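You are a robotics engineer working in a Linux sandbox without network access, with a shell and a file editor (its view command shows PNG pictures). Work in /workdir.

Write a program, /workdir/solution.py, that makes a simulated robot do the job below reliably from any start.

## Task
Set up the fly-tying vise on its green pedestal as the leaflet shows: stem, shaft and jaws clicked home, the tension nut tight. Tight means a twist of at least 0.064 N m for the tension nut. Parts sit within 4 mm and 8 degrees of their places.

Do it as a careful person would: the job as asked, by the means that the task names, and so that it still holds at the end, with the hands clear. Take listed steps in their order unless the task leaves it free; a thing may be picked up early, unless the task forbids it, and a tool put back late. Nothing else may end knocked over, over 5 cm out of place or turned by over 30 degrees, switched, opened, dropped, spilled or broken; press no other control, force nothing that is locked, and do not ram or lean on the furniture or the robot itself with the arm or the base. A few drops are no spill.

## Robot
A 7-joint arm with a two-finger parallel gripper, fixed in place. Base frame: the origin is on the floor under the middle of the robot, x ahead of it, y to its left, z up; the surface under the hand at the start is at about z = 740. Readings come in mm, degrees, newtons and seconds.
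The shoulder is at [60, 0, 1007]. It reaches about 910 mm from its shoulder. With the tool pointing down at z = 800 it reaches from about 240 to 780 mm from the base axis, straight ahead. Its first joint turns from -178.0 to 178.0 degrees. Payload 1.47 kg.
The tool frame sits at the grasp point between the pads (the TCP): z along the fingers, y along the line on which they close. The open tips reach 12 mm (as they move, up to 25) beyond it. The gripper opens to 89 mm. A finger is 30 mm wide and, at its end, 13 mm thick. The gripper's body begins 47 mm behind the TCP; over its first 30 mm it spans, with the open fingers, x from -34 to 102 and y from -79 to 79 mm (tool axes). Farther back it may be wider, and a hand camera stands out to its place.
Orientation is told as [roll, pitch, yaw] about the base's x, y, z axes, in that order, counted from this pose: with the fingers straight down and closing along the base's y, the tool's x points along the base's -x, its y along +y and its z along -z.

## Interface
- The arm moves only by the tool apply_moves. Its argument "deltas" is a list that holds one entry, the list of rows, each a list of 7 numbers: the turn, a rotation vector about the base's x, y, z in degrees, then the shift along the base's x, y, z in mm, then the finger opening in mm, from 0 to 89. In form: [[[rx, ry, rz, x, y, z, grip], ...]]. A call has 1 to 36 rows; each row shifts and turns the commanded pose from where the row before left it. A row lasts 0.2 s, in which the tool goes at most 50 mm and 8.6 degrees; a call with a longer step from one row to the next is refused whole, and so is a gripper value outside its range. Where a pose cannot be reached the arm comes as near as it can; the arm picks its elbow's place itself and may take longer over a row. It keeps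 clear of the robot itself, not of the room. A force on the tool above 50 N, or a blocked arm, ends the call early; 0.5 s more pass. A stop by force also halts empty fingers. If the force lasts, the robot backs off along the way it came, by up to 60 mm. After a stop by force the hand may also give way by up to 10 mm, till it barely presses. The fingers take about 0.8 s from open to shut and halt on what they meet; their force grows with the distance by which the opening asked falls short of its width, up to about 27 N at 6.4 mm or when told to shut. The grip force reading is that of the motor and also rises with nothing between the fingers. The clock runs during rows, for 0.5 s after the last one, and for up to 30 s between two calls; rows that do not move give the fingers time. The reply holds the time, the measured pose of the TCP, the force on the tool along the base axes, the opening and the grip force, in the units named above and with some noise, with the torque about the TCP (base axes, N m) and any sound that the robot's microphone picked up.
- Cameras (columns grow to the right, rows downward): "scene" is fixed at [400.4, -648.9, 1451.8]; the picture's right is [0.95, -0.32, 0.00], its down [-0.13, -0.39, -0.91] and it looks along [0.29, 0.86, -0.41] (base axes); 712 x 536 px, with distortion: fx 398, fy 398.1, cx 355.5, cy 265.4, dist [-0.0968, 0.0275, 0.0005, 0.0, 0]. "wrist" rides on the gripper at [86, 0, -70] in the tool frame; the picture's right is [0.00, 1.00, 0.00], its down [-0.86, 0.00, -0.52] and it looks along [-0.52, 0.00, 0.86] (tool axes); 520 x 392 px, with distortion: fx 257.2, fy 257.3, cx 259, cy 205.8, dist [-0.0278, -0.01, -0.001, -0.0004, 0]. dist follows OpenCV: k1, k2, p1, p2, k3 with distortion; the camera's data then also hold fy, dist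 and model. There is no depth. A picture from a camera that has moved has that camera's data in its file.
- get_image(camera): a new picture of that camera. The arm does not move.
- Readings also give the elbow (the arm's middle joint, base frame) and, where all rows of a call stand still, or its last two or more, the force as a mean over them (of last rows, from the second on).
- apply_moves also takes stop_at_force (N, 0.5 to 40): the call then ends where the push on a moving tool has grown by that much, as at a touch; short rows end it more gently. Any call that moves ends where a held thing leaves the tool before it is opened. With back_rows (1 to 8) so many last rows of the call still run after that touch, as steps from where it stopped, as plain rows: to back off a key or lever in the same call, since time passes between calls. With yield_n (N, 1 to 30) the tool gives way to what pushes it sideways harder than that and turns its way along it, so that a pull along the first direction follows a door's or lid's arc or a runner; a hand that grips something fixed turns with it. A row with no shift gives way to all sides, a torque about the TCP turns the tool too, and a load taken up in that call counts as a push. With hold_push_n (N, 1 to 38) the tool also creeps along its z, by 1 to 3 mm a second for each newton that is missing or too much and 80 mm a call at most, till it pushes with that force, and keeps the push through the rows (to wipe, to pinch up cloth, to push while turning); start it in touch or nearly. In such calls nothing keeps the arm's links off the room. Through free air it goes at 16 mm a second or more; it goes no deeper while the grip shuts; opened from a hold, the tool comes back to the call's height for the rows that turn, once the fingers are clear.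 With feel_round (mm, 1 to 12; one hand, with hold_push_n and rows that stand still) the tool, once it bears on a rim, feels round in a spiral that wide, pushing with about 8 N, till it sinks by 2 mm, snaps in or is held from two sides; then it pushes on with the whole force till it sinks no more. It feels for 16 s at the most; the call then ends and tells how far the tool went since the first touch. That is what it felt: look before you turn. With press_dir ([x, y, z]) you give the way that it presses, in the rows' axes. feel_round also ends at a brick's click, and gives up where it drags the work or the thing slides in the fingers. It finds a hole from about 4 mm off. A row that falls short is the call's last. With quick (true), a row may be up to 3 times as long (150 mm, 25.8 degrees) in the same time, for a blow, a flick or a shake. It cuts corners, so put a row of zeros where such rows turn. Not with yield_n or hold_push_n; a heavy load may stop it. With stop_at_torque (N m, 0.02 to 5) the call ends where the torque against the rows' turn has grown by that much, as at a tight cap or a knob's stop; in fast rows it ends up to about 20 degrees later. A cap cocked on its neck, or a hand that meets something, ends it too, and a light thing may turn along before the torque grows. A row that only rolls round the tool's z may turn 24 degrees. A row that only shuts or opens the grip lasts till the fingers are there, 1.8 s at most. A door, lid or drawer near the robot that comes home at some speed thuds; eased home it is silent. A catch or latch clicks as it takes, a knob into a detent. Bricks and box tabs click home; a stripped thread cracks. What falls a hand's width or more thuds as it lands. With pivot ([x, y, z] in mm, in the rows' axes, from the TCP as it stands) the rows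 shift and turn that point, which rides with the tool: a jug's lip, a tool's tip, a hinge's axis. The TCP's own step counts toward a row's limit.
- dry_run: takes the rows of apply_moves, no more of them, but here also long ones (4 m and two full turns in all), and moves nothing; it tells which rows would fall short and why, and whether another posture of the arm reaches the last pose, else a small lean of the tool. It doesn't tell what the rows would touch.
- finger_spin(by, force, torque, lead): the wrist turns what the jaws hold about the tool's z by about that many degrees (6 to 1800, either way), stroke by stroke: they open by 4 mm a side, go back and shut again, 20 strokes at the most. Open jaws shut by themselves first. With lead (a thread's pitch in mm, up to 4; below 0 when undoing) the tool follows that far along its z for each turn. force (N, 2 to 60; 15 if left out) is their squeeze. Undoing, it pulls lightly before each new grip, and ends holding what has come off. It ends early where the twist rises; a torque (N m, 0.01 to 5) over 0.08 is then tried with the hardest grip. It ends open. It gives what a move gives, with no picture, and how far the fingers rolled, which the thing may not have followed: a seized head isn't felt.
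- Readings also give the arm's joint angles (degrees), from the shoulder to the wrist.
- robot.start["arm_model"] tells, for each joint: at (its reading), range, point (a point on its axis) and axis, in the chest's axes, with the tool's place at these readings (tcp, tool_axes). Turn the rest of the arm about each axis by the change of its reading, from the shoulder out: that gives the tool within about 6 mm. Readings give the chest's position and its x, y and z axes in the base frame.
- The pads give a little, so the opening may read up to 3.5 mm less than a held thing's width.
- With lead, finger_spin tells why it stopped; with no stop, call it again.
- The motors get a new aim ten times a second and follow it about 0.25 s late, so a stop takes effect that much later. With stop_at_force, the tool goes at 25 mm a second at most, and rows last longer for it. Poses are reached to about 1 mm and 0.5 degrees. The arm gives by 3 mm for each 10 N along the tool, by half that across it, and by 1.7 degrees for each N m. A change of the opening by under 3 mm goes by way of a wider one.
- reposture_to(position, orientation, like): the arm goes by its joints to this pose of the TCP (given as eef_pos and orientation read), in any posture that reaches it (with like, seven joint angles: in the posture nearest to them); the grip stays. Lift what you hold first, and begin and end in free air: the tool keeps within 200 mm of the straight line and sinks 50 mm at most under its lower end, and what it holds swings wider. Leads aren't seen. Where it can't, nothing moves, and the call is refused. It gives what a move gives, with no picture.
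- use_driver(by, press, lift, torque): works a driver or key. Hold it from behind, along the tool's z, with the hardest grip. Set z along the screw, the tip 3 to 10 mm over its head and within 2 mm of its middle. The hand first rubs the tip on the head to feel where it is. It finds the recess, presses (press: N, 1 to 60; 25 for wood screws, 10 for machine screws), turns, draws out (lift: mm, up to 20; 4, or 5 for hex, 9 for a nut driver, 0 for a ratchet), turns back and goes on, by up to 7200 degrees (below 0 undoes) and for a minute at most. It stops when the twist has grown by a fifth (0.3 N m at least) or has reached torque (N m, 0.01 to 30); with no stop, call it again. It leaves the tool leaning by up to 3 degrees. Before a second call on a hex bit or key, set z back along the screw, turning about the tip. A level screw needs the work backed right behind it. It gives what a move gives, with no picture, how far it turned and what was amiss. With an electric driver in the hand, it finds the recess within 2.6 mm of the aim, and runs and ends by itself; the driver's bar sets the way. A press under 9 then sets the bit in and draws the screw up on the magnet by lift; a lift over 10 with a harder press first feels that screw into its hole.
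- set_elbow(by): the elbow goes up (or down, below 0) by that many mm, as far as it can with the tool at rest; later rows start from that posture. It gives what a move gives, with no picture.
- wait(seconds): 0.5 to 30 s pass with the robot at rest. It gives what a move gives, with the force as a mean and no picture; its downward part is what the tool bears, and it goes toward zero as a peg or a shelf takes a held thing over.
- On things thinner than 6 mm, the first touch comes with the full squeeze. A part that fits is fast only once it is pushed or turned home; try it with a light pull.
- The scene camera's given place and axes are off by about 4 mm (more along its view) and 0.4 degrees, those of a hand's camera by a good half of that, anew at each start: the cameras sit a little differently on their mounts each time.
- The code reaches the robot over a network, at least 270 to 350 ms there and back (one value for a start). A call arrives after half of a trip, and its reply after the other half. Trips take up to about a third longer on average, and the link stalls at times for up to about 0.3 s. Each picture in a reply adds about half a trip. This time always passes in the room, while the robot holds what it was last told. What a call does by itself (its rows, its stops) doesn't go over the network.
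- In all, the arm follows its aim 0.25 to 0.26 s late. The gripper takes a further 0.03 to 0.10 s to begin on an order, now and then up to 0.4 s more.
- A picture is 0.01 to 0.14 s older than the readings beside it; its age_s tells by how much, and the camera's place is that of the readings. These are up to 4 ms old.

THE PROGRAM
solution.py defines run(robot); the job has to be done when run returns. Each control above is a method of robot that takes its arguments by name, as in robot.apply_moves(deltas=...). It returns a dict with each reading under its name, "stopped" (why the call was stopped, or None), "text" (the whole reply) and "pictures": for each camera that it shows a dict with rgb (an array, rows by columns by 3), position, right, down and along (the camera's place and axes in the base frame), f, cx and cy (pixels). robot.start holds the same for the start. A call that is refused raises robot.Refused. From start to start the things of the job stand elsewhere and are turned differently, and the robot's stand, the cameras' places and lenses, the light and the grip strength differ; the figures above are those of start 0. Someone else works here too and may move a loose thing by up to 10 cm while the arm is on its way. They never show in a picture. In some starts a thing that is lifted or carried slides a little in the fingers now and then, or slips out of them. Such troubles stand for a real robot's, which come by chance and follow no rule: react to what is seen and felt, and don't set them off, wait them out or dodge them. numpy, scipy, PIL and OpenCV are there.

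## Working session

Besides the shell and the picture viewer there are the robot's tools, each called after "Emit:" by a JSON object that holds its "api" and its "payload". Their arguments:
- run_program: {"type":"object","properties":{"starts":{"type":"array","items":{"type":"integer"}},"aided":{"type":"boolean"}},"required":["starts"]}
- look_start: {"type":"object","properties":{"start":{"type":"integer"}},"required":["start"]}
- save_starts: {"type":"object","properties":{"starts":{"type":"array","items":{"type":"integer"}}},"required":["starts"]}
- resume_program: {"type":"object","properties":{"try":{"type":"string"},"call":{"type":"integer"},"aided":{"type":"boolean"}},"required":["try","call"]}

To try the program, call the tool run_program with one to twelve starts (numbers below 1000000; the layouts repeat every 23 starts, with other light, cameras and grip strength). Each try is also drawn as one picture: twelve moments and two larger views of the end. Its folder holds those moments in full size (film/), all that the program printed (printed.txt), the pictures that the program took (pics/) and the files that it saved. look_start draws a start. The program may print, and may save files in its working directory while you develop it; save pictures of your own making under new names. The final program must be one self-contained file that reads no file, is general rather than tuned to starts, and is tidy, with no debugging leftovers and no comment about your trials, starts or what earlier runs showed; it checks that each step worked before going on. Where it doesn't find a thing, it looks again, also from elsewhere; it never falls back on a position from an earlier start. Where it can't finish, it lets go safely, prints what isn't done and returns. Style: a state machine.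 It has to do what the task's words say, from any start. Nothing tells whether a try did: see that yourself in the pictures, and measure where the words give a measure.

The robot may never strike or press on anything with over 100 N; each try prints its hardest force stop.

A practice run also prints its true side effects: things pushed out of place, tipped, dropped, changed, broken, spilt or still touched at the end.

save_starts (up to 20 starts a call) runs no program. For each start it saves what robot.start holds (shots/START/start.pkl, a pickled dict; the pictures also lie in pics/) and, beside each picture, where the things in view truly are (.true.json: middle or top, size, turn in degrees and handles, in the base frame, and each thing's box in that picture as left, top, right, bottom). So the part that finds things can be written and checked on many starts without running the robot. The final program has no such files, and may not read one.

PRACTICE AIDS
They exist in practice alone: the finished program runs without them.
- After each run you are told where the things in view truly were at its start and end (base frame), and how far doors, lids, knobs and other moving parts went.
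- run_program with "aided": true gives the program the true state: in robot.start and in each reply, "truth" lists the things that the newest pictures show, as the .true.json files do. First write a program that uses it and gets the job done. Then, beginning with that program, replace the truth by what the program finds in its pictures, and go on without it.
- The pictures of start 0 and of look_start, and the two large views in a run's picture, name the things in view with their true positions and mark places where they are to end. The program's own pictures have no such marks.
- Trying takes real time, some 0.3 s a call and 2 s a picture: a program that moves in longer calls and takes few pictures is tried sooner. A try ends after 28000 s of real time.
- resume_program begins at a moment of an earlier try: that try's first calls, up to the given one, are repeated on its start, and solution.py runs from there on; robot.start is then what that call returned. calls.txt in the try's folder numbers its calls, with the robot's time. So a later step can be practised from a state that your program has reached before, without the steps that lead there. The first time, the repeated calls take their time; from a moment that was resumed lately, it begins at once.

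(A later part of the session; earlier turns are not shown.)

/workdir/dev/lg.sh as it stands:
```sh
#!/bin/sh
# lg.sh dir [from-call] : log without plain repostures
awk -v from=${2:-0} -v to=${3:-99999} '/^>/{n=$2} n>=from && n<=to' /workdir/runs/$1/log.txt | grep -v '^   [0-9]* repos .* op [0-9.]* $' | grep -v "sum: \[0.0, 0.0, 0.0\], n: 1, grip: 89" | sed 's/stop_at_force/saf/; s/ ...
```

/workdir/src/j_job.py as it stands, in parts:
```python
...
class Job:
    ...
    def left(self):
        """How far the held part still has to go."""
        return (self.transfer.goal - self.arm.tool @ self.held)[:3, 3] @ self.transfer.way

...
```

Emit:
{"api": "run_program", "payload": {"starts": [1,2,3,5,6,10], "aided": true}}

```text
start 1: the program ran to its end; ended at 1053 s after 493 calls; force stops 0; side effects: none; picture: runs/036_start1/film.png
truly, at the start (base frame, mm): vise pedestal middle [545.0, 237.0, 759.0], turned -135.0 degrees; thread spool middle [175.0, 629.0, 754.0], turned -150.0 degrees; thread spool middle [109.0, 578.0, 754.0], turned -67.0 degrees; stacker cup middle [696.0, 139.0, 764.0], turned 168.0 degrees; stacker funnel middle [463.0, 118.0, 758.0], turned 6.0 degrees; stop collar middle [60.0, 395.0, 745.0], turned -35.0 degrees; bobbin cradle middle [341.0, 209.0, 784.0], turned -32.0 degrees; spacer sleeve middle [382.0, 302.0, 748.0], turned 158.0 degrees; sight plate arm middle [401.0, 468.0, 756.0], turned -174.0 degrees; sight plate middle [303.0, 535.0, 779.0], turned -46.0 degrees; vise head middle [647.0, 148.0, 769.0], turned -134.0 degrees; friction washer middle [687.0, -1.0, 750.0], turned 45.0 degrees; crank handle middle [632.0, -114.0, 752.0], turned 85.0 degrees; vise stem middle [243.0, 582.0, 824.0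], turned -46.0 degrees; rotary shaft middle [740.0, 58.0, 770.0], turned -134.0 degrees; tension nut middle [597.0, 22.0, 761.0], turned -44.0 degrees
truly, at the end (base frame, mm): vise pedestal middle [545.0, 237.0, 759.0], turned -135.0 degrees; thread spool middle [537.0, 277.0, 770.0], turned 168.0 degrees; thread spool middle [508.0, 248.0, 770.0], turned -117.0 degrees; stacker cup middle [252.0, 447.0, 764.0], turned -146.0 degrees; stacker funnel middle [463.0, 118.0, 758.0], turned 6.0 degrees; stop collar middle [60.0, 395.0, 745.0], turned -35.0 degrees; bobbin cradle middle [341.0, 209.0, 784.0], turned -32.0 degrees; spacer sleeve middle [382.0, 302.0, 748.0], turned 158.0 degrees; sight plate arm middle [401.0, 468.0, 756.0], turned -174.0 degrees; sight plate middle [303.0, 535.0, 779.0], turned -46.0 degrees; vise head middle [647.0, 148.0, 769.0], turned -134.0 degrees; friction washer middle [687.0, -1.0, 750.0], turned 45.0 degrees; crank handle middle [632.0, -114.0, 752.0], turned 85.0 degrees; vise stem middle [243.0, 582.0, 824.0], turned -46.0 degrees; rotary shaft middle [740.0, 58.0, 770.0], turned -134.0 degrees; tension nut middle [597.0, 22.0, 761.0], turned -44.0 degrees
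stacker cup: there is no place to look from
stacker cup: there is no place to look from
Not done: the stacker cup is not on the vise.
Not done: the stacker funnel is not on the vise.
Not done: the stem is not on the vise.
Not done: the stop collar is not on the vise.
Not done: the bobbin cradle is not on the vise.
Not done: the spacer sleeve is not on the vise.
Not done: the sight arm is not on the vise.
Not done: the sight plate is not on the vise.
Not done: the head is not on the vise.
Not done: the shaft is not on the vise.
Not done: the washer is not on the vise.
Not done: the crank is not on the vise.
Not done: the tension nut is not on the vise.
Not done: the jaws is not on the vise.
calls 493 t 1053 cpu 196 real 766

start 2: the program ran to its end; ended at 1630 s after 1010 calls; force stops 0; side effects: none; picture: runs/036_start2/film.png
truly, at the start (base frame, mm): vise pedestal middle [512.0, -35.0, 759.0], turned -6.0 degrees; thread spool middle [289.0, 455.0, 754.0], turned -110.0 degrees; thread spool middle [263.0, 116.0, 754.0], turned 118.0 degrees; stacker cup middle [468.0, 82.0, 756.0], turned 149.0 degrees; stacker funnel middle [312.0, -118.0, 758.0], turned 23.0 degrees; stop collar middle [598.0, 186.0, 745.0], turned -120.0 degrees; bobbin cradle middle [360.0, 259.0, 792.0], turned -90.0 degrees; spacer sleeve middle [560.0, 111.0, 748.0], turned 55.0 degrees; sight plate arm middle [322.0, 5.0, 751.0], turned 168.0 degrees; sight plate middle [500.0, 304.0, 779.0], turned -90.0 degrees; vise head middle [524.0, -246.0, 769.0], turned 168.0 degrees; friction washer middle [452.0, -328.0, 750.0], turned -66.0 degrees; crank handle middle [298.0, -375.0, 754.0], turned -168.0 degrees; vise stem middle [490.0, 379.0, 824.0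], turned -90.0 degrees; rotary shaft middle [498.0, -372.0, 770.0], turned 168.0 degrees; tension nut middle [391.0, -270.0, 761.0], turned -102.0 degrees
truly, at the end (base frame, mm): vise pedestal middle [482.0, -2.0, 759.0], turned -75.0 degrees; thread spool middle [444.0, 11.0, 770.0], turned 120.0 degrees; thread spool middle [454.0, -28.0, 770.0], turned -2.0 degrees; stacker cup middle [435.0, 51.0, 772.0], turned 60.0 degrees; stacker funnel middle [436.0, 51.0, 782.0], turned -33.0 degrees; stop collar middle [512.0, -46.0, 821.0], turned -149.0 degrees; bobbin cradle middle [493.0, 22.0, 869.0], turned -75.0 degrees; spacer sleeve middle [512.0, -46.0, 849.0], turned 25.0 degrees; sight plate arm middle [322.0, 5.0, 751.0], turned 168.0 degrees; sight plate middle [500.0, 303.0, 779.0], turned -90.0 degrees; vise head middle [524.0, -246.0, 769.0], turned 168.0 degrees; friction washer middle [452.0, -328.0, 750.0], turned -66.0 degrees; crank handle middle [298.0, -375.0, 754.0], turned -168.0 degrees; vise stem middle [512.0, -46.0, 832.0], turned -164.0 degrees; rotary shaft middle [498.0, -372.0, 770.0], turned 168.0 degrees; tension nut middle [391.0, -270.0, 761.0], turned -102.0 degrees
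spacer sleeve: there is no place to look from
spacer sleeve: there is no place to look from
spacer sleeve: there is no place to look from
spacer sleeve: there is no place to look from
spacer sleeve: there is no place to look from
spacer sleeve: there is no place to look from
Not done: the spacer sleeve is not on the vise.
Not done: the sight arm is not on the vise.
Not done: the sight plate is not on the vise.
Not done: the head is not on the vise.
Not done: the shaft is not on the vise.
Not done: the washer is not on the vise.
Not done: the crank is not on the vise.
Not done: the tension nut is not on the vise.
Not done: the jaws is not on the vise.
calls 1010 t 1629 cpu 170 real 1016

start 3: the program ran to its end; ended at 1821 s after 1038 calls; force stops 0; side effects: none; picture: runs/036_start3/film.png
truly, at the start (base frame, mm): vise pedestal middle [484.0, 348.0, 759.0], turned -115.0 degrees; thread spool middle [85.0, 608.0, 754.0], turned 56.0 degrees; thread spool middle [345.0, 498.0, 762.0], turned 65.0 degrees; stacker cup middle [469.0, 131.0, 756.0], turned -133.0 degrees; stacker funnel middle [435.0, 170.0, 758.0], turned -108.0 degrees; stop collar middle [150.0, 707.0, 745.0], turned 122.0 degrees; bobbin cradle middle [349.0, 236.0, 784.0], turned 98.0 degrees; spacer sleeve middle [221.0, 602.0, 756.0], turned -40.0 degrees; sight plate arm middle [46.0, 431.0, 751.0], turned -44.0 degrees; sight plate middle [307.0, 609.0, 779.0], turned -50.0 degrees; vise head middle [666.0, 199.0, 769.0], turned -139.0 degrees; friction washer middle [696.0, -51.0, 750.0], turned 148.0 degrees; crank handle middle [750.0, 197.0, 750.0], turned 103.0 degrees; vise stem middle [251.0, 660.0, 824.0], turned -50.0 degrees; rotary shaft middle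 [751.0, 102.0, 770.0], turned -139.0 degrees; tension nut middle [606.0, 79.0, 761.0], turned -49.0 degrees
truly, at the end (base frame, mm): vise pedestal middle [491.0, 347.0, 759.0], turned -110.0 degrees; thread spool middle [467.0, 380.0, 770.0], turned 141.0 degrees; thread spool middle [453.0, 342.0, 770.0], turned 46.0 degrees; stacker cup middle [483.0, 417.0, 772.0], turned -111.0 degrees; stacker funnel middle [483.0, 417.0, 782.0], turned -94.0 degrees; stop collar middle [490.0, 294.0, 821.0], turned 83.0 degrees; bobbin cradle middle [514.0, 360.0, 869.0], turned -110.0 degrees; spacer sleeve middle [491.0, 294.0, 849.0], turned -73.0 degrees; sight plate arm middle [529.0, 339.0, 864.0], turned -110.0 degrees; sight plate middle [568.0, 376.0, 890.0], turned -109.0 degrees; vise head middle [491.0, 296.0, 912.0], turned 160.0 degrees; friction washer middle [222.0, 492.0, 750.0], turned -4.0 degrees; crank handle middle [750.0, 197.0, 750.0], turned 103.0 degrees; vise stem middle [491.0, 294.0, 832.0], turned -110.0 degrees; rotary shaft middle [494.0, 302.0, 905.0], turned 160.0 degrees; tension nut middle [606.0, 79.0, 761.0], turned -49.0 degrees
Not done: the washer is not on the vise.
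Not done: the crank is not on the vise.
Not done: the tension nut is not on the vise.
Not done: the jaws is not on the vise.
calls 1038 t 1820 cpu 88 real 1135

start 5: the program ran to its end; ended at 491 s after 290 calls; force stops 0; side effects: vise cup is still touched; picture: runs/036_start5/film.png
truly, at the start (base frame, mm): vise pedestal middle [485.0, 440.0, 759.0], turned 142.0 degrees; thread spool middle [329.0, 550.0, 762.0], turned -160.0 degrees; thread spool middle [113.0, 601.0, 762.0], turned 84.0 degrees; stacker cup middle [608.0, 67.0, 764.0], turned -69.0 degrees; stacker funnel middle [459.0, 123.0, 758.0], turned -77.0 degrees; stop collar middle [133.0, 467.0, 753.0], turned -106.0 degrees; bobbin cradle middle [354.0, 310.0, 784.0], turned 147.0 degrees; spacer sleeve middle [342.0, 726.0, 748.0], turned -163.0 degrees; sight plate arm middle [43.0, 681.0, 751.0], turned 163.0 degrees; sight plate middle [293.0, 625.0, 779.0], turned -49.0 degrees; vise head middle [683.0, 312.0, 769.0], turned -150.0 degrees; friction washer middle [590.0, 297.0, 750.0], turned 158.0 degrees; crank handle middle [722.0, 106.0, 751.0], turned -153.0 degrees; vise stem middle [236.0, 676.0, 824.0], turned -49.0 degrees; rotary shaft middle [748.0, 201.0, 770.0], turned -150.0 degrees; tension nut middle [601.0, 205.0, 761.0], turned -60.0 degrees
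truly, at the end (base frame, mm): vise pedestal middle [485.0, 440.0, 759.0], turned 142.0 degrees; thread spool middle [523.0, 453.0, 770.0], turned -171.0 degrees; thread spool middle [491.0, 477.0, 770.0], turned 43.0 degrees; stacker cup middle [279.0, 225.0, 939.0], turned 90.0 degrees; stacker funnel middle [459.0, 123.0, 758.0], turned -77.0 degrees; stop collar middle [133.0, 467.0, 753.0], turned -106.0 degrees; bobbin cradle middle [354.0, 310.0, 784.0], turned 147.0 degrees; spacer sleeve middle [342.0, 726.0, 748.0], turned -163.0 degrees; sight plate arm middle [43.0, 681.0, 751.0], turned 163.0 degrees; sight plate middle [292.0, 625.0, 779.0], turned -49.0 degrees; vise head middle [683.0, 312.0, 769.0], turned -150.0 degrees; friction washer middle [590.0, 297.0, 750.0], turned 158.0 degrees; crank handle middle [722.0, 106.0, 751.0], turned -153.0 degrees; vise stem middle [236.0, 676.0, 824.0], turned -49.0 degrees; rotary shaft middle [748.0, 201.0, 770.0], turned -150.0 degrees; tension nut middle [601.0, 205.0, 761.0], turned -60.0 degrees
stacker cup: there is no way to move it
stacker cup: there is no way to move it
stacker cup: there is no way to move it
stacker cup: there is no way to move it
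stacker cup: there is no way to move it
stacker cup: there is no way to move it
stacker cup: there is no way to move it
stacker cup: there is no way to move it
stacker cup: there is no way to move it
stacker cup: there is no way to move it
stacker cup: there is no way to move it
stacker cup: there is no way to move it
stacker cup: there is no way to move it
Not done: the stacker cup is not on the vise.
Not done: the stacker funnel is not on the vise.
Not done: the stem is not on the vise.
Not done: the stop collar is not on the vise.
Not done: the bobbin cradle is not on the vise.
Not done: the spacer sleeve is not on the vise.
Not done: the sight arm is not on the vise.
Not done: the sight plate is not on the vise.
Not done: the head is not on the vise.
Not done: the shaft is not on the vise.
Not done: the washer is not on the vise.
Not done: the crank is not on the vise.
Not done: the tension nut is not on the vise.
Not done: the jaws is not on the vise.
calls 290 t 490 cpu 38 real 428

start 6: the program ran to its end; ended at 1861 s after 777 calls; force stops 0; side effects: none; picture: runs/036_start6/film.png
truly, at the start (base frame, mm): vise pedestal middle [502.0, 327.0, 759.0], turned -64.0 degrees; thread spool middle [349.0, 383.0, 754.0], turned -37.0 degrees; thread spool middle [296.0, 329.0, 754.0], turned -89.0 degrees; stacker cup middle [355.0, 203.0, 756.0], turned -13.0 degrees; stacker funnel middle [602.0, 393.0, 758.0], turned 153.0 degrees; stop collar middle [413.0, 244.0, 745.0], turned 23.0 degrees; bobbin cradle middle [255.0, 697.0, 784.0], turned -44.0 degrees; spacer sleeve middle [198.0, 593.0, 756.0], turned -131.0 degrees; sight plate arm middle [400.0, 709.0, 751.0], turned 47.0 degrees; sight plate middle [283.0, 608.0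, 779.0], turned -45.0 degrees; vise head middle [616.0, 201.0, 769.0], turned -125.0 degrees; friction washer middle [286.0, 242.0, 742.0], turned -140.0 degrees; crank handle middle [436.0, 153.0, 746.0], turned 103.0 degrees; vise stem middle [223.0, 654.0, 824.0], turned -45.0 degrees; rotary shaft middle [722.0, 126.0, 770.0], turned -125.0 degrees; tension nut middle [585.0, 70.0, 761.0], turned -35.0 degrees
truly, at the end (base frame, mm): vise pedestal middle [502.0, 327.0, 759.0], turned -64.0 degrees; thread spool middle [462.0, 332.0, 770.0], turned -40.0 degrees; thread spool middle [479.0, 296.0, 770.0], turned -122.0 degrees; stacker cup middle [446.0, 369.0, 772.0], turned 163.0 degrees; stacker funnel middle [238.0, 483.0, 766.0], turned -56.0 degrees; stop collar middle [413.0, 244.0, 745.0], turned 23.0 degrees; bobbin cradle middle [255.0, 697.0, 784.0], turned -44.0 degrees; spacer sleeve middle [198.0, 593.0, 756.0], turned -131.0 degrees; sight plate arm middle [400.0, 709.0, 751.0], turned 47.0 degrees; sight plate middle [283.0, 608.0, 779.0], turned -45.0 degrees; vise head middle [616.0, 201.0, 769.0], turned -125.0 degrees; friction washer middle [286.0, 242.0, 742.0], turned -140.0 degrees; crank handle middle [436.0, 153.0, 746.0], turned 103.0 degrees; vise stem middle [223.0, 654.0, 824.0], turned -45.0 degrees; rotary shaft middle [722.0, 126.0, 770.0], turned -125.0 degrees; tension nut middle [585.0, 70.0, 761.0], turned -35.0 degrees
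stacker cup: it slipped out of the fingers
stacker funnel: it sticks 24.1 mm short of its place
stacker funnel: it sticks 23.1 mm short of its place
stacker funnel: it sticks 23.7 mm short of its place
stacker funnel: it sticks 23.5 mm short of its place
stacker funnel: it sticks 22.6 mm short of its place
stacker funnel: it sticks 23.7 mm short of its place
stacker funnel: it sticks 23.5 mm short of its place
stacker funnel: it sticks 23.7 mm short of its place
Not done: the stacker funnel is not on the vise.
Not done: the stem is not on the vise.
Not done: the stop collar is not on the vise.
Not done: the bobbin cradle is not on the vise.
Not done: the spacer sleeve is not on the vise.
Not done: the sight arm is not on the vise.
Not done: the sight plate is not on the vise.
Not done: the head is not on the vise.
Not done: the shaft is not on the vise.
Not done: the washer is not on the vise.
Not done: the crank is not on the vise.
Not done: the tension nut is not on the vise.
Not done: the jaws is not on the vise.
calls 777 t 1860 cpu 159 real 1630

start 10: the program ran to its end; ended at 1403 s after 868 calls; force stops 0; side effects: none; picture: runs/036_start10/film.png
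truly, at the start (base frame, mm): vise pedestal middle [430.0, -84.0, 759.0], turned 79.0 degrees; thread spool middle [331.0, 391.0, 754.0], turned -94.0 degrees; thread spool middle [483.0, 422.0, 754.0], turned 91.0 degrees; stacker cup middle [307.0, -249.0, 756.0], turned 133.0 degrees; stacker funnel middle [405.0, -412.0, 766.0], turned -83.0 degrees; stop collar middle [302.0, 199.0, 753.0], turned 22.0 degrees; bobbin cradle middle [588.0, -91.0, 784.0], turned 66.0 degrees; spacer sleeve middle [606.0, 122.0, 748.0], turned 173.0 degrees; sight plate arm middle [463.0, 99.0, 756.0], turned 94.0 degrees; sight plate middle [530.0, 230.0, 779.0], turned -90.0 degrees; vise head middle [580.0, -244.0, 769.0], turned -172.0 degrees; friction washer middle [558.0, -343.0, 750.0], turned -32.0 degrees; crank handle middle [294.0, -174.0, 746.0], turned -58.0 degrees; vise stem middle [520.0, 305.0, 824.0], turned -90.0 degrees; rotary shaft middle [598.0, -372.0, 770.0], turned -172.0 degrees; tension nut middle [463.0, -312.0, 761.0], turned -82.0 degrees
truly, at the end (base frame, mm): vise pedestal middle [412.0, 25.0, 759.0], turned 40.0 degrees; thread spool middle [417.0, -15.0, 770.0], turned 173.0 degrees; thread spool middle [447.0, 11.0, 770.0], turned 7.0 degrees; stacker cup middle [383.0, -40.0, 772.0], turned 23.0 degrees; stacker funnel middle [384.0, -40.0, 782.0], turned -112.0 degrees; stop collar middle [439.0, 71.0, 821.0], turned 46.0 degrees; bobbin cradle middle [399.0, 14.0, 870.0], turned 55.0 degrees; spacer sleeve middle [606.0, 122.0, 748.0], turned 173.0 degrees; sight plate arm middle [466.0, 141.0, 755.0], turned 144.0 degrees; sight plate middle [530.0, 260.0, 779.0], turned -89.0 degrees; vise head middle [580.0, -244.0, 769.0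], turned -172.0 degrees; crank handle middle [294.0, -174.0, 746.0], turned -58.0 degrees; vise stem middle [439.0, 71.0, 832.0], turned -140.0 degrees; tension nut middle [463.0, -312.0, 761.0], turned -82.0 degrees; vise jaw middle [513.0, -293.0, 768.0], turned -172.0 degrees; head parts board middle [508.0, -341.0, 764.0], turned -82.0 degrees
stem: no clear way for the arm
bobbin cradle: there is no place to look from
bobbin cradle: there is no place to look from
bobbin cradle: there is no place to look from
bobbin cradle: the pedestal is not where it was
bobbin cradle: the pedestal is not where it was
bobbin cradle: the pedestal is not where it was
Not done: the bobbin cradle is not on the vise.
Not done: the spacer sleeve is not on the vise.
Not done: the sight arm is not on the vise.
Not done: the sight plate is not on the vise.
Not done: the head is not on the vise.
Not done: the shaft is not on the vise.
Not done: the washer is not on the vise.
Not done: the crank is not on the vise.
Not done: the tension nut is not on the vise.
Not done: the jaws is not on the vise.
calls 868 t 1403 cpu 198 real 947
```

```bash
cd /workdir/runs; cat > ../dev/s.sh <<'E'
#!/bin/sh
# s.sh dir [from] [to]: brief log
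W=${W:-190} /workdir/dev/lg.sh "$@" | grep -v "n: 1, grip\|push: 1,\|^> .* \(choose\|aim\|plan\|let_go\|carry\|take\|find\|check\|put_on\) \|saf: 8.*op [0-9.]* \(left.*\] \)\?$\|saf: 4.*op [0-9.]* $\|measure pedestal 0.[5-9]\|wait {"
E
chmod +x ../dev/s.sh; grep -h "^ slid" 036*/log.txt | cut -c1-170; ../dev/s.sh 036_start1 130 330
```

```text
 slid False true [-0.4  0.5  0.6] 0.56/0.55 [-0.1  0.   0.3] [ 0.  -0.3  0. ] ref-held [ 0.3  0.  -0. ] [ 0.1 -0.5  0. ] -> [0. 0. 0.] [0. 0. 0.]
 slid False true [ 0.7 -0.4  0.2] 0.58/0.56 [-0.1 -0.   0.3] [ 0.  -0.4  0. ] ref-held [ 0.1  0.1 -0. ] [-0.  -0.6 -0. ] -> [0. 0. 0.] [0. 0. 0.]
 slid False true [0.5 1.  0.2] 0.55/0.51 [0.2 0.  0.4] [ 0.  -0.7  0. ] ref-held [ 0.5 -0.1  0. ] [-0.1 -0.3 -0. ] -> [0. 0. 0.] [0. 0. 0.]
 slid False true [ 1.5  0.  -1. ] 0.44/0.43 [ 0.  -0.   0.4] [-0.  -0.1 -0. ] ref-held [ 0.9 -0.1  0. ] [-0.1 -0.1 -0.1] -> [0. 0. 0.] [0. 0. 0.]
 slid False true [1.4 0.2 0.2] 0.49/0.46 [ 0.  -0.   0.5] [-0.  -0.5 -0. ] ref-held [ 0.9 -0.1  0.1] [-0.1 -0.7 -0.1] -> [0. 0. 0.] [0. 0. 0.]
 slid False true [-0.2 -0.1 -0.6] 0.43/0.42 [ 0.  -0.1 -0.1] [-0.  -0.2 -0. ] ref-held [-0.2 -0.1  0.1] [-0.1 -0.5 -0.1] -> [0. 0. 0.] [0. 0. 0.]
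 slid False true [ 0.2 -0.1  0.1] 0.45/0.44 [ 0.  -0.   0.1] [-0.  -0.3 -0. ] ref-held [ 0.1 -0.1  0.1] [-0.1 -0.7 -0.1] -> [0. 0. 0.] [0. 0. 0.]
 slid False true [-0.3 -0.6 -0.4] 0.44/0.42 [-0.  -0.1 -0.3] [-0.  0. -0.] ref-held [-0.5 -0.1  0. ] [-0.  -0.2 -0.1] -> [0. 0. 0.] [0. 0. 0.]
 slid False true [ 0.4 -0.2  0.9] 0.43/0.42 [-0.  -0.1  0.2] [-0.   0.3 -0. ] ref-held [ 0.7 -0.2 -0. ] [-0.1  0.1 -0.2] -> [0. 0. 0.] [0. 0. 0.]
 slid False true [0.1 0.4 0.3] 0.46/0.46 [-0.  -0.   0.1] [-0.   0.1 -0. ] ref-held [ 0.4 -0.1  0. ] [-0.1 -0.  -0.2] -> [0. 0. 0.] [0. 0. 0.]
 slid False true [-0.9 -0.5 -0.6] 0.47/0.46 [-0.  -0.  -0.2] [-0.  0. -0.] ref-held [-0.4 -0.1  0. ] [-0.1 -0.1 -0.1] -> [0. 0. 0.] [0. 0. 0.]
 slid False true [-0.3  0.1 -0.9] 0.44/0.44 [-0.  -0.1 -0.1] [-0.   0.2 -0. ] ref-held [-0.2 -0.1  0. ] [-0.1 -0.2 -0.1] -> [0. 0. 0.] [0. 0. 0.]
 slid False true [-0.  -0.3 -0.1] 0.45/0.44 [ 0.  -0.   0.1] [-0.  -0.2 -0. ] ref-held [ 0.2 -0.1  0. ] [-0.  -0.  -0.1] -> [0. 0. 0.] [0. 0. 0.]
 slid False true [ 0.  -0.7 -0.1] 0.45/0.45 [-0. -0. -0.] [-0.  0. -0.] ref-held [ 0.2 -0.1  0. ] [-0.1 -0.1 -0.1] -> [0. 0. 0.] [0. 0. 0.]
 slid False true [-0.6  0.1  0.3] 0.55/0.54 [-0.2  0.1  0.2] [-0.  -0.7 -0. ] ref-held [ 0.1  0.2 -0. ] [-0.1 -0.4 -0. ] -> [0. 0. 0.] [0. 0. 0.]
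 slid False true [ 0.6  0.3 -0.4] 0.58/0.56 [-0.1  0.   0.3] [ 0.  -0.6  0. ] ref-held [ 0.3  0.3 -0. ] [-0.1 -0.6 -0. ] -> [0. 0. 0.] [0. 0. 0.]
 slid True true [-0.4  0.4 -0.6] 0.29/0.24 [ 2.1  0.1 -0.4] [-0.   5.5  0. ] ref-held [ -0.5   0.2 -10.2] [-0.  -0.4  0. ] -> [-0.1  0.  10.2] [-0.  -0.8 -0. ]
 slid False true [-0.4 -0.4  0.3] 0.56/0.54 [ 0.1  0.1 -0.6] [-0.   0.2 -0. ] ref-held [-0.6  0.2 -0. ] [-0.  -1.2  0. ] -> [0. 0. 0.] [0. 0. 0.]
 slid False true [ 0.5  0.1 -0.1] 0.57/0.56 [-0.2  0.1 -0.1] [ 0.  -0.4  0. ] ref-held [-0.3  0.2 -0. ] [-0.  -0.4  0. ] -> [0. 0. 0.] [0. 0. 0.]
 slid False true [ 0.2 -0.7 -0.3] 0.69/0.68 [-0.7  0.2  0. ] [-0.  -0.3 -0. ] ref-held [-0.1 -0.1 -0. ] [ 0.2 -0.1  0. ] -> [0. 0. 0.] [0. 0. 0.]
 slid True true [-0.8 -0.1  1.4] 0.67/0.51 [0.2 0.1 1.6] [0.  1.2 0. ] ref-held [ 1.2  0.2 -1.6] [ 0.  -0.6 -0. ] -> [0.2 0.  1.6] [0.  1.1 0. ]
 slid False true [-0.8  0.6  2.2] 0.72/0.71 [-0.   0.1 -0. ] [-0.  -0.1  0. ] ref-held [ 1.4  0.2 -0. ] [ 0.   0.5 -0. ] -> [0. 0. 0.] [0. 0. 0.]
 slid False true [ 1.3  1.3 -0.4] 0.64/0.64 [-0.   0.1  0. ] [-0.  -0.2 -0. ] ref-held [-0.2  0.2 -0. ] [-0.1 -0.1  0.4] -> [0. 0. 0.] [0. 0. 0.]
 slid False true [-0.6 -0.3 -0.4] 0.53/0.51 [-0.   0.   0.5] [ 0.  -0.1 -0. ] ref-held [-0.3 -0.1 -0. ] [ 0.1 -0.8  0. ] -> [0. 0. 0.] [0. 0. 0.]
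 slid False true [ 0.1 -1.2  0.5] 0.55/0.52 [-0.1 -0.   0.5] [ 0.  -0.4 -0. ] ref-held [0.5 0.2 0. ] [-0.2 -0.4  0.1] -> [0. 0. 0.] [0. 0. 0.]
 slid False true [-0.2 -0.1  0.5] 0.54/0.53 [-0.1  0.  -0.1] [-0.  -0.3 -0. ] ref-held [-0.7  0.   0. ] [-0.  -1.2  0. ] -> [0. 0. 0.] [0. 0. 0.]
 slid False true [ 1.3  0.1 -0.6] 0.49/0.48 [-0.6  0.   0.5] [-0. -1.  0.] ref-held [0.2 0.1 0. ] [-0.2 -0.4  0. ] -> [0. 0. 0.] [0. 0. 0.]
 slid False true [-0.2 -0.1  0.3] 0.50/0.50 [-0.5  0.1  0.2] [-0.  -0.3 -0. ] ref-held [ 0.1 -0.7 -0. ] [ 0.4 -0.2 -0. ] -> [0. 0. 0.] [0. 0. 0.]
 slid False true [ 0.1 -0.5  1.3] 0.70/0.68 [0.  0.  0.4] [0.  0.3 0. ] ref-held [0.5 0.  0. ] [ 0. -0.  0.] -> [0. 0. 0.] [0. 0. 0.]
 slid False true [-1.7 -0.1  0.4] 0.77/0.74 [ 0.3  0.  -0.4] [0.  1.6 0. ] ref-held [-1.1  0.   0. ] [-0.   0.4  0. ] -> [0. 0. 0.] [0. 0. 0.]
 slid False true [ 0.9 -0.   0.7] 0.46/0.44 [ 0.  -0.   0.3] [-0.   0.2 -0. ] ref-held [ 0.1 -0.1  0. ] [ 0.  -0.2 -0. ] -> [0. 0. 0.] [0. 0. 0.]
 slid True true [0.9 0.4 1.1] 0.46/0.35 [-1.   0.   0.5] [-0.  -4.4 -0. ] ref-held [ 2.2 -0.1 -0.3] [0.1 4.  0. ] -> [-1.   0.   0.4] [-0.  -4.7 -0. ]
 slid False true [0.5 0.5 0.6] 0.48/0.42 [1.2 0.  0.6] [-0.   5.3 -0. ] ref-held [ 1.1 -0.1  0.1] [ 0.1 -0.8  0. ] -> [0. 0. 0.] [0. 0. 0.]
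 slid False true [-0.6 -0.1  0.5] 0.49/0.49 [-0.   0.   0.1] [-0.  -0.1 -0. ] ref-held [-0.1 -0.1 -0. ] [-0.  -0.2  0. ] -> [0. 0. 0.] [0. 0. 0.]
 slid False true [ 0.  -0.1 -0.8] 0.52/0.51 [-0. -0. -0.] [ 0. -0.  0.] ref-held [-0.6 -0.1  0. ] [-0.  -1.3 -0. ] -> [0. 0. 0.] [0. 0. 0.]
 slid False true [ 0.2 -0.8 -0. ] 0.54/0.53 [ 0.4 -0.   0.1] [-0.   0.6 -0. ] ref-held [-0.2  0.1 -0. ] [-0.3 -0.6 -0. ] -> [0. 0. 0.] [0. 0. 0.]
 slid True true [ 1.2 -0.1 -3. ] 0.40/0.29 [0.6 0.  0.1] [-0.   3.5  0. ] ref-held [ 1.8  0.  -2.8] [-0.   7.1 -0. ] -> [-1.3  0.   2.9] [-0.  -6.8 -0. ]
 slid False true [ 0.   0.3 -1.4] 0.46/0.43 [-0.5 -0.   0.4] [ 0.  -2.3  0. ] ref-held [0.5 0.  0.1] [-0.   0.3 -0. ] -> [0. 0. 0.] [0. 0. 0.]
 slid False true [ 0.3  0.6 -0.6] 0.55/0.55 [-0.7  0.  -0.3] [ 0.  -0.3 -0. ] ref-held [ 0.7 -0.   0. ] [-0.   0.1 -0.1] -> [0. 0. 0.] [0. 0. 0.]
 slid False true [ 0.5 -0.4  0.1] 0.56/0.56 [ 0.  -0.   0.2] [ 0.   0.1 -0. ] ref-held [-0.1 -0.   0. ] [-0. -0.  0.] -> [0. 0. 0.] [0. 0. 0.]
 slid False true [ 1.4  0.2 -0.6] 0.47/0.45 [-0.2  0.   0.3] [-0.  -0.9  0. ] ref-held [ 0.1 -0.   0. ] [-0.1  0.   0.2] -> [0. 0. 0.] [0. 0. 0.]
 slid False true [-0.9  0.2  0. ] 0.54/0.53 [-0.1 -0.   0. ] [ 0.  -0.8 -0. ] ref-held [ 0.1  0.  -0. ] [-0.   0.1  0. ] -> [0. 0. 0.] [0. 0. 0.]
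 slid False true [-0.3 -1.   0.7] 0.57/0.56 [ 0.2 -0.   1. ] [-0.   1.1  0. ] ref-held [-0.5  0.  -0. ] [-0.3  0.5 -0. ] -> [0. 0. 0.] [0. 0. 0.]
 slid False true [-1.   0.1 -0.3] 0.66/0.66 [0.1 0.  0.5] [-0.   0.1  0. ] ref-held [-0.1 -0.2  0. ] [0.1 0.2 0.3] -> [0. 0. 0.] [0. 0. 0.]
 slid False true [ 0.4 -0.   0.3] 0.55/0.52 [-0.  -0.   0.6] [ 0.  -0.2 -0. ] ref-held [ 0.4 -0.1 -0. ] [0.1 0.1 0. ] -> [0. 0. 0.] [0. 0. 0.]
 slid False true [1.  0.3 1.3] 0.42/0.38 [-0.3 -0.1  1.6] [-0.   1.2  0. ] ref-held [ 0.1 -0.2  0.1] [ 0.1  0.2 -0.1] -> [0. 0. 0.] [0. 0. 0.]
 slid True true [ 1.4 -0.4 -2.5] 0.40/0.31 [ 0.7 -0.  -0.5] [ 0.   3.8 -0. ] ref-held [ 1.8 -0.  -2.7] [-0.  9. -0.] -> [-1.5  0.   2.8] [-0.  -8.7  0. ]
 slid False true [ 0.3 -0.  -2.9] 0.50/0.50 [-0.1 -0.   0.1] [ 0.  -0.5 -0. ] ref-held [ 0.3 -0.   0. ] [-0.   0.3 -0. ] -> [0. 0. 0.] [0. 0. 0.]
 slid False true [-0.6  0.1  0. ] 0.43/0.39 [ 0.3 -0.  -0. ] [ 0.   1.5 -0. ] ref-held [-0.1 -0.1 -0. ] [ 0.   0.1 -0. ] -> [0. 0. 0.] [0. 0. 0.]
 slid True true [-0.5  0.1  0.3] 0.38/0.29 [ 0.6 -0.  -0. ] [ 0.   3.4 -0. ] ref-held [-0.1  0.1  0.2] [-0.  -4.1  0. ] -> [ 0.8 -0.  -0.2] [ 0.   4.7 -0. ]
 slid False true [-0.7 -0.3  0.8] 0.41/0.41 [ 0.  -0.1 -0.1] [ 0.   0.3 -0. ] ref-held [ 0.7  0.1 -0.1] [-0.   0.5  0. ] -> [0. 0. 0.] [0. 0. 0.]
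 slid False true [ 0.1 -0.7  1.1] 0.48/0.45 [ 0.3 -0.   0.2] [-0.   1.9 -0. ] ref-held [ 0.6 -0.  -0. ] [-0.   0.4 -0. ] -> [0. 0. 0.] [0. 0. 0.]
 slid False true [-0.7  0.1  0.1] 0.46/0.44 [ 0.2 -0.   0.1] [ 0.   1.4 -0. ] ref-held [ 0.2 -0.  -0. ] [-0.   0.3 -0. ] -> [0. 0. 0.] [0. 0. 0.]
 slid False true [ 0.3  0.3 -0.2] 0.49/0.46 [ 0.2 -0.   0.2] [ 0.   1.4 -0. ] ref-held [0.4 0.  0. ] [-0.   0.3 -0. ] -> [0. 0. 0.] [0. 0. 0.]
 slid True true [ 1.2  0.6 -2.5] 0.45/0.33 [-1.1  0.   2.3] [-0.  -6.2 -0. ] ref-held [ 2.4 -0.1 -2.6] [0.  8.8 0. ] -> [-1.5  0.   2.8] [-0.  -8.4 -0. ]
 slid False true [ 1.3  0.1 -1.7] 0.49/0.48 [-0.3  0.   0.2] [-0.  -1.3 -0. ] ref-held [ 0.9 -0.1  0.1] [0.  0.4 0. ] -> [0. 0. 0.] [0. 0. 0.]
 slid True true [ 0.2 -0.3 -1.4] 0.37/0.34 [ 0.5 -0.  -0.3] [ 0.  3. -0.] ref-held [ 1.5  0.  -2.2] [-0.   7.3 -0. ] -> [-1.3  0.   2.3] [-0. -7.  0.]
 slid False true [ 1.1  0.2 -0.6] 0.35/0.31 [-0.2  0.   0.4] [-0.  -0.9 -0. ] ref-held [ 1.  -0.2  0. ] [ 0.2 -0.6 -0. ] -> [0. 0. 0.] [0. 0. 0.]
 slid False true [0.  0.3 1.5] 0.39/0.35 [-0.1 -0.1  0.5] [-0.  -0.6 -0. ] ref-held [1.  0.2 0. ] [-0.1 -0.4  0. ] -> [0. 0. 0.] [0. 0. 0.]
 slid True true [-3.7  0.  -1. ] 0.40/0.38 [-0.   0.  -0.1] [0.  0.4 0. ] ref-held [-2.  -0.   2.5] [  0.1 -14.8   0.1] -> [ 2.3 -0.  -2.6] [-0.  15.2 -0. ]
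 slid False true [-0.6 -0.1 -0.4] 0.49/0.49 [-0.   0.   0.3] [-0.  -0.1  0. ] ref-held [ 0.2  0.1 -0. ] [ 0.  -0.1 -0. ] -> [0. 0. 0.] [0. 0. 0.]
 slid False true [ 0.2 -1.1 -0.2] 0.39/0.36 [-0.2 -0.   0.4] [-0.  -0.7 -0. ] ref-held [ 0.4 -0.  -0. ] [ 0.1 -0.2 -0. ] -> [0. 0. 0.] [0. 0. 0.]
 slid False true [-0.4  0.4 -0.6] 0.43/0.41 [-0.   0.1 -0.4] [0.  0.4 0. ] ref-held [-0.7  0.1 -0. ] [0.  0.2 0. ] -> [0. 0. 0.] [0. 0. 0.]
 slid False true [ 0.1 -0.1  0. ] 0.42/0.42 [-0.  0. -0.] [-0.   0.1 -0. ] ref-held [-0.2  0.1 -0. ] [0.  0.2 0.1] -> [0. 0. 0.] [0. 0. 0.]
 slid False true [-0.3  0.6  1.2] 0.48/0.46 [-0.1  0.   0.3] [0.  0.6 0. ] ref-held [ 1.1  0.1 -0.1] [0.  0.4 0. ] -> [0. 0. 0.] [0. 0. 0.]
 slid False true [-0.9 -0.3  0.2] 0.45/0.45 [-0.   0.  -0.2] [0.  0.3 0. ] ref-held [-0.3  0.  -0.1] [0.  0.4 0. ] -> [0. 0. 0.] [0. 0. 0.]
 slid False true [-0.3  0.2 -0.1] 0.43/0.42 [-0.   0.   0.2] [-0.   0.3 -0. ] ref-held [ 0.4  0.1 -0. ] [0.  0.2 0.1] -> [0. 0. 0.] [0. 0. 0.]
 slid False true [0.2 0.5 0.3] 0.47/0.45 [-0.1  0.   0.2] [0.  0.6 0. ] ref-held [ 0.9  0.1 -0. ] [0.1 0.3 0.1] -> [0. 0. 0.] [0. 0. 0.]
 slid False true [-0.1 -0.5 -0.4] 0.44/0.42 [-0.1 -0.  -0.3] [0.  0.6 0. ] ref-held [-0.1  0.  -0. ] [-0.   0.2 -0. ] -> [0. 0. 0.] [0. 0. 0.]
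 slid False true [-0.8 -0.3  1.1] 0.45/0.45 [-0.  0.  0.] [ 0.   0.3 -0. ] ref-held [ 0.1 -0.  -0. ] [0. 0. 0.] -> [0. 0. 0.] [0. 0. 0.]
 slid False true [ 0.1  0.4 -0.6] 0.57/0.50 [-0.5  0.1  1.8] [-0.  -1.2  0. ] ref-held [-0.7  0.2  0.1] [-0.2 -0.3  0.1] -> [0. 0. 0.] [0. 0. 0.]
 slid False true [-0.4 -0.3  0. ] 0.52/0.50 [-0.8  0.   0.3] [-0.  -1.3 -0. ] ref-held [ 0.5  0.1 -0. ] [-0.1  0.2  0. ] -> [0. 0. 0.] [0. 0. 0.]
 slid False true [ 0.8 -0.4 -0. ] 0.66/0.63 [-0.7 -0.  -0.2] [ 0.  -1.1 -0. ] ref-held [ 0.5  0.1 -0. ] [-0.1  0.2  0. ] -> [0. 0. 0.] [0. 0. 0.]
 slid True true [ 0.4 -0.8  0.6] 0.21/0.21 [-0.1  0.  -0.3] [-0.  -0.1  0. ] ref-held [1.2 0.1 3.9] [-0.1  0.9 -0. ] -> [-0.7  0.  -3.9] [-0.  -0.7  0. ]
 slid False true [ 0.  -0.6  0. ] 0.41/0.41 [-0.7 -0.   0. ] [ 0.  -1.3  0. ] ref-held [0.5 0.1 0. ] [-0.1  0.2 -0. ] -> [0. 0. 0.] [0. 0. 0.]
 slid False true [0.2 0.3 1. ] 0.40/0.38 [-0.7  0.   0.4] [ 0.  -1.1  0. ] ref-held [ 0.3 -0.1  0. ] [ 0.1 -0.2 -0. ] -> [0. 0. 0.] [0. 0. 0.]
 slid False true [-0.4 -0.3 -0.9] 0.60/0.59 [-0.5  0.  -0.7] [-0.  -0.7 -0. ] ref-held [ 0.3 -0.1  0. ] [ 0.1 -0.2 -0. ] -> [0. 0. 0.] [0. 0. 0.]
 slid False true [ 0.7 -0.3 -1.2] 0.68/0.62 [ 0.8  0.  -1.1] [-0.   1.3  0. ] ref-held [ 0.3 -0.1  0. ] [ 0.1 -0.2 -0. ] -> [0. 0. 0.] [0. 0. 0.]
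 slid False true [ 1.1 -0.3 -1.7] 0.38/0.36 [ 0.4  0.  -0.7] [-0.   0.6  0. ] ref-held [ 0.3 -0.1  0. ] [ 0.1 -0.2 -0. ] -> [0. 0. 0.] [0. 0. 0.]
 slid True true [ 0.  -0.  -0.3] 0.64/0.29 [ 0.2 -0.   3.5] [ 0.   0.2 -0. ] ref-held [-0.7 -0.  -3.5] [ 0.  -0.4 -0. ] -> [ 0.1 -0.   3.5] [ 0.   0.2 -0. ]
 slid False true [-0.3 -0.5 -0.1] 0.33/0.33 [-0.7 -0.   0.2] [ 0. -1.  0.] ref-held [-0.5 -0.   0. ] [ 0.  -0.1 -0. ] -> [0. 0. 0.] [0. 0. 0.]
 slid False true [-0.2  0.7  0. ] 0.43/0.44 [-0.6 -0.  -0.1] [-0. -1.  0.] ref-held [-0.4  0.1  0. ] [-0.2  0.1  0. ] -> [0. 0. 0.] [0. 0. 0.]
 slid False true [-0.5  0.4  0.2] 0.64/0.62 [-0.5 -0.   0. ] [ 0.  -0.8  0. ] ref-held [-0.4  0.1  0. ] [-0.2  0.1  0. ] -> [0. 0. 0.] [0. 0. 0.]
 slid False true [ 0.2  0.  -0.1] 0.66/0.62 [-0.7 -0.   0.2] [ 0.  -1.2  0. ] ref-held [-0.4  0.1  0. ] [-0.2  0.1  0. ] -> [0. 0. 0.] [0. 0. 0.]
 slid False true [-0.2  0.3  0.1] 0.40/0.38 [0.6 0.  0.1] [-0.  1. -0.] ref-held [-0.4  0.1  0. ] [-0.2  0.1  0. ] -> [0. 0. 0.] [0. 0. 0.]
 close stacker cup 0.58 [695.5 139.1 780. ] r[179.5  13.7   0. ] moved [-0.7  0.2 -0.9] tilt 180 err [-0.5  0.1  0. ] 3
 plan park g2.7 c3.0 lean 30/30 short 0 w 18.6 [-5.   0.   2.3] r[ 0. 30.  0.] 13s
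 measure stacker cup 0.58 moved [-0.1  0.2  0.1] [-0.   0.3  0. ]  err [-0.7  0.3  0.1] 1
   166 apply {saf: 2, sum: [2.5, 0.4, -6.8], n: 11, grip: 27.6} t 300.9 [689.2, 137.2, 778.3] F [0.8, -0.2, 0.0] op 27.6 stopped in row 10: the force on the tool changed by as much as was as
 slid False true [0.5 1.  0.2] 0.55/0.51 [0.2 0.  0.4] [ 0.  -0.7  0. ] ref-held [ 0.5 -0.1  0. ] [-0.1 -0.3 -0. ] -> [0. 0. 0.] [0. 0. 0.]
> 173 lay_down stacker cup cpu 37
   174 apply {saf: 3, sum: [0.0, 0.0, -33.0], n: 22, grip: 0.0} t 318.7 [254.1, 436.1, 777.1] F [-0.4, 0.8, -0.2] op 18.8 stopped in row 22: the force on the tool changed by as much as was a
 close stacker cup 0.59 [258.1 442.1 780. ] r[-159.1  -84.2   -0. ] moved [ 1.3  0.8 -0. ] tilt 180 err [ 0.1  0.1 -0. ] 3
 plan park g2.3 c2.4 lean 60/60 short 0 w 18.6 [-12.8   0.    3.2] r[ 0. 60.  0.] 10s
 measure stacker cup 0.58 moved [0.  0.2 0.3] [-0.2 -0.6  0. ]  err [0.3 0.3 0.3] 1
 slid False true [ 1.5  0.  -1. ] 0.44/0.43 [ 0.  -0.   0.4] [-0.  -0.1 -0. ] ref-held [ 0.9 -0.1  0. ] [-0.1 -0.1 -0.1] -> [0. 0. 0.] [0. 0. 0.]
> 203 lay_down stacker cup cpu 47
   204 apply {saf: 3, sum: [0.0, 0.0, -33.0], n: 22, grip: 0.0} t 385.4 [165.8, 484.6, 777.0] F [0.5, 0.6, 0.7] op 18.8 stopped in row 22: the force on the tool changed by as much as was ask
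 close stacker cup 0.57 [175.8 478.  779.4] r[164.4 -72.3   1.6] moved [ 1.  -0.2 -0.6] tilt 179 err [ 0.  -0.2 -0.6] 3
 plan park g2.3 c2.4 lean 61/60 short 0 w 18.6 [-12.8   0.    3.2] r[ 0. 60.  0.] 7s
 measure stacker cup 0.52 moved [ 0.5 -0.2 -0.5] [-0.  -0.4  0. ]  err [ 0.6 -0.4 -1.1] 1
 slid False true [1.4 0.2 0.2] 0.49/0.46 [ 0.  -0.   0.5] [-0.  -0.5 -0. ] ref-held [ 0.9 -0.1  0.1] [-0.1 -0.7 -0.1] -> [0. 0. 0.] [0. 0. 0.]
> 233 lay_down stacker cup cpu 56
   234 apply {saf: 3, sum: [0.0, 0.0, -33.0], n: 23, grip: 0.0} t 447.6 [205.3, 471.0, 778.9] F [-0.3, 0.0, 0.7] op 18.1 
 close stacker cup 0.59 [213.8 462.1 779.3] r[164.2 -73.2   1.1] moved [ 1.   0.1 -0.7] tilt 179 err [ 1.   0.  -0.7] 3
 plan park g2.3 c2.4 lean 61/60 short 0 w 18.6 [-12.8   0.    3.2] r[ 0. 60.  0.] 16s
 measure stacker cup 0.57 moved [-0.   0.2 -0.2] [-0.1 -0.2  0. ]  err [ 1.1  0.1 -0.9] 1
 slid False true [-0.2 -0.1 -0.6] 0.43/0.42 [ 0.  -0.1 -0.1] [-0.  -0.2 -0. ] ref-held [-0.2 -0.1  0.1] [-0.1 -0.5 -0.1] -> [0. 0. 0.] [0. 0. 0.]
> 261 lay_down stacker cup cpu 72
   262 apply {saf: 3, sum: [0.0, 0.0, -33.0], n: 23, grip: 0.0} t 514.7 [194.0, 473.5, 774.8] F [0.7, -0.3, 1.6] op 18.2 stopped in row 23: the force on the tool changed by as much as was as
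 close stacker cup 0.56 [201.9 466.2 779.2] r[172.8 -49.7   1.3] moved [-0.1  0.5 -0.8] tilt 179 err [ 0.1  0.  -0.8] 3
 plan park g2.3 c2.4 lean 61/60 short 0 w 18.6 [-12.8   0.    3.2] r[ 0. 60.  0.] 14s
 measure stacker cup 0.60 moved [ 0.7 -0.3  0.6] [ 0.  -0.2  0. ]  err [ 0.8 -0.2 -0.2] 1
 slid False true [ 0.2 -0.1  0.1] 0.45/0.44 [ 0.  -0.   0.1] [-0.  -0.3 -0. ] ref-held [ 0.1 -0.1  0.1] [-0.1 -0.7 -0.1] -> [0. 0. 0.] [0. 0. 0.]
> 289 lay_down stacker cup cpu 87
   290 apply {saf: 3, sum: [-0.0, 0.0, -33.0], n: 22, grip: 0.0} t 580.3 [221.5, 453.3, 774.9] F [0.5, -0.9, 0.5] op 18.8 stopped in row 22: the force on the tool changed by as much as was a
 close stacker cup 0.57 [231.1 446.3 780. ] r[171.9 -53.5   0. ] moved [ 0.2  0.4 -0. ] tilt 180 err [ 0.1  0.3 -0. ] 3
 plan park g2.3 c2.4 lean 60/60 short 0 w 18.6 [-12.8   0.    3.2] r[ 0. 60.  0.] 19s
 measure stacker cup 0.58 moved [-0.7  0.1 -0.1] [-0.3 -0.2  0. ]  err [-0.5  0.3 -0.1] 1
 slid False true [-0.3 -0.6 -0.4] 0.44/0.42 [-0.  -0.1 -0.3] [-0.  0. -0.] ref-held [-0.5 -0.1  0. ] [-0.  -0.2 -0.1] -> [0. 0. 0.] [0. 0. 0.]
> 316 lay_down stacker cup cpu 107
   317 apply {saf: 3, sum: [0.0, 0.0, -33.0], n: 22, grip: 0.0} t 648.8 [182.0, 482.6, 776.8] F [-0.1, -0.1, 0.8] op 18.3 stopped in row 22: the force on the tool changed by as much as was a
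 close stacker cup 0.54 [191.  475.2 780. ] r[168.7 -62.7   0. ] moved [-1.  1. -0.] tilt 180 err [-0.   0.2 -0. ] 3
```

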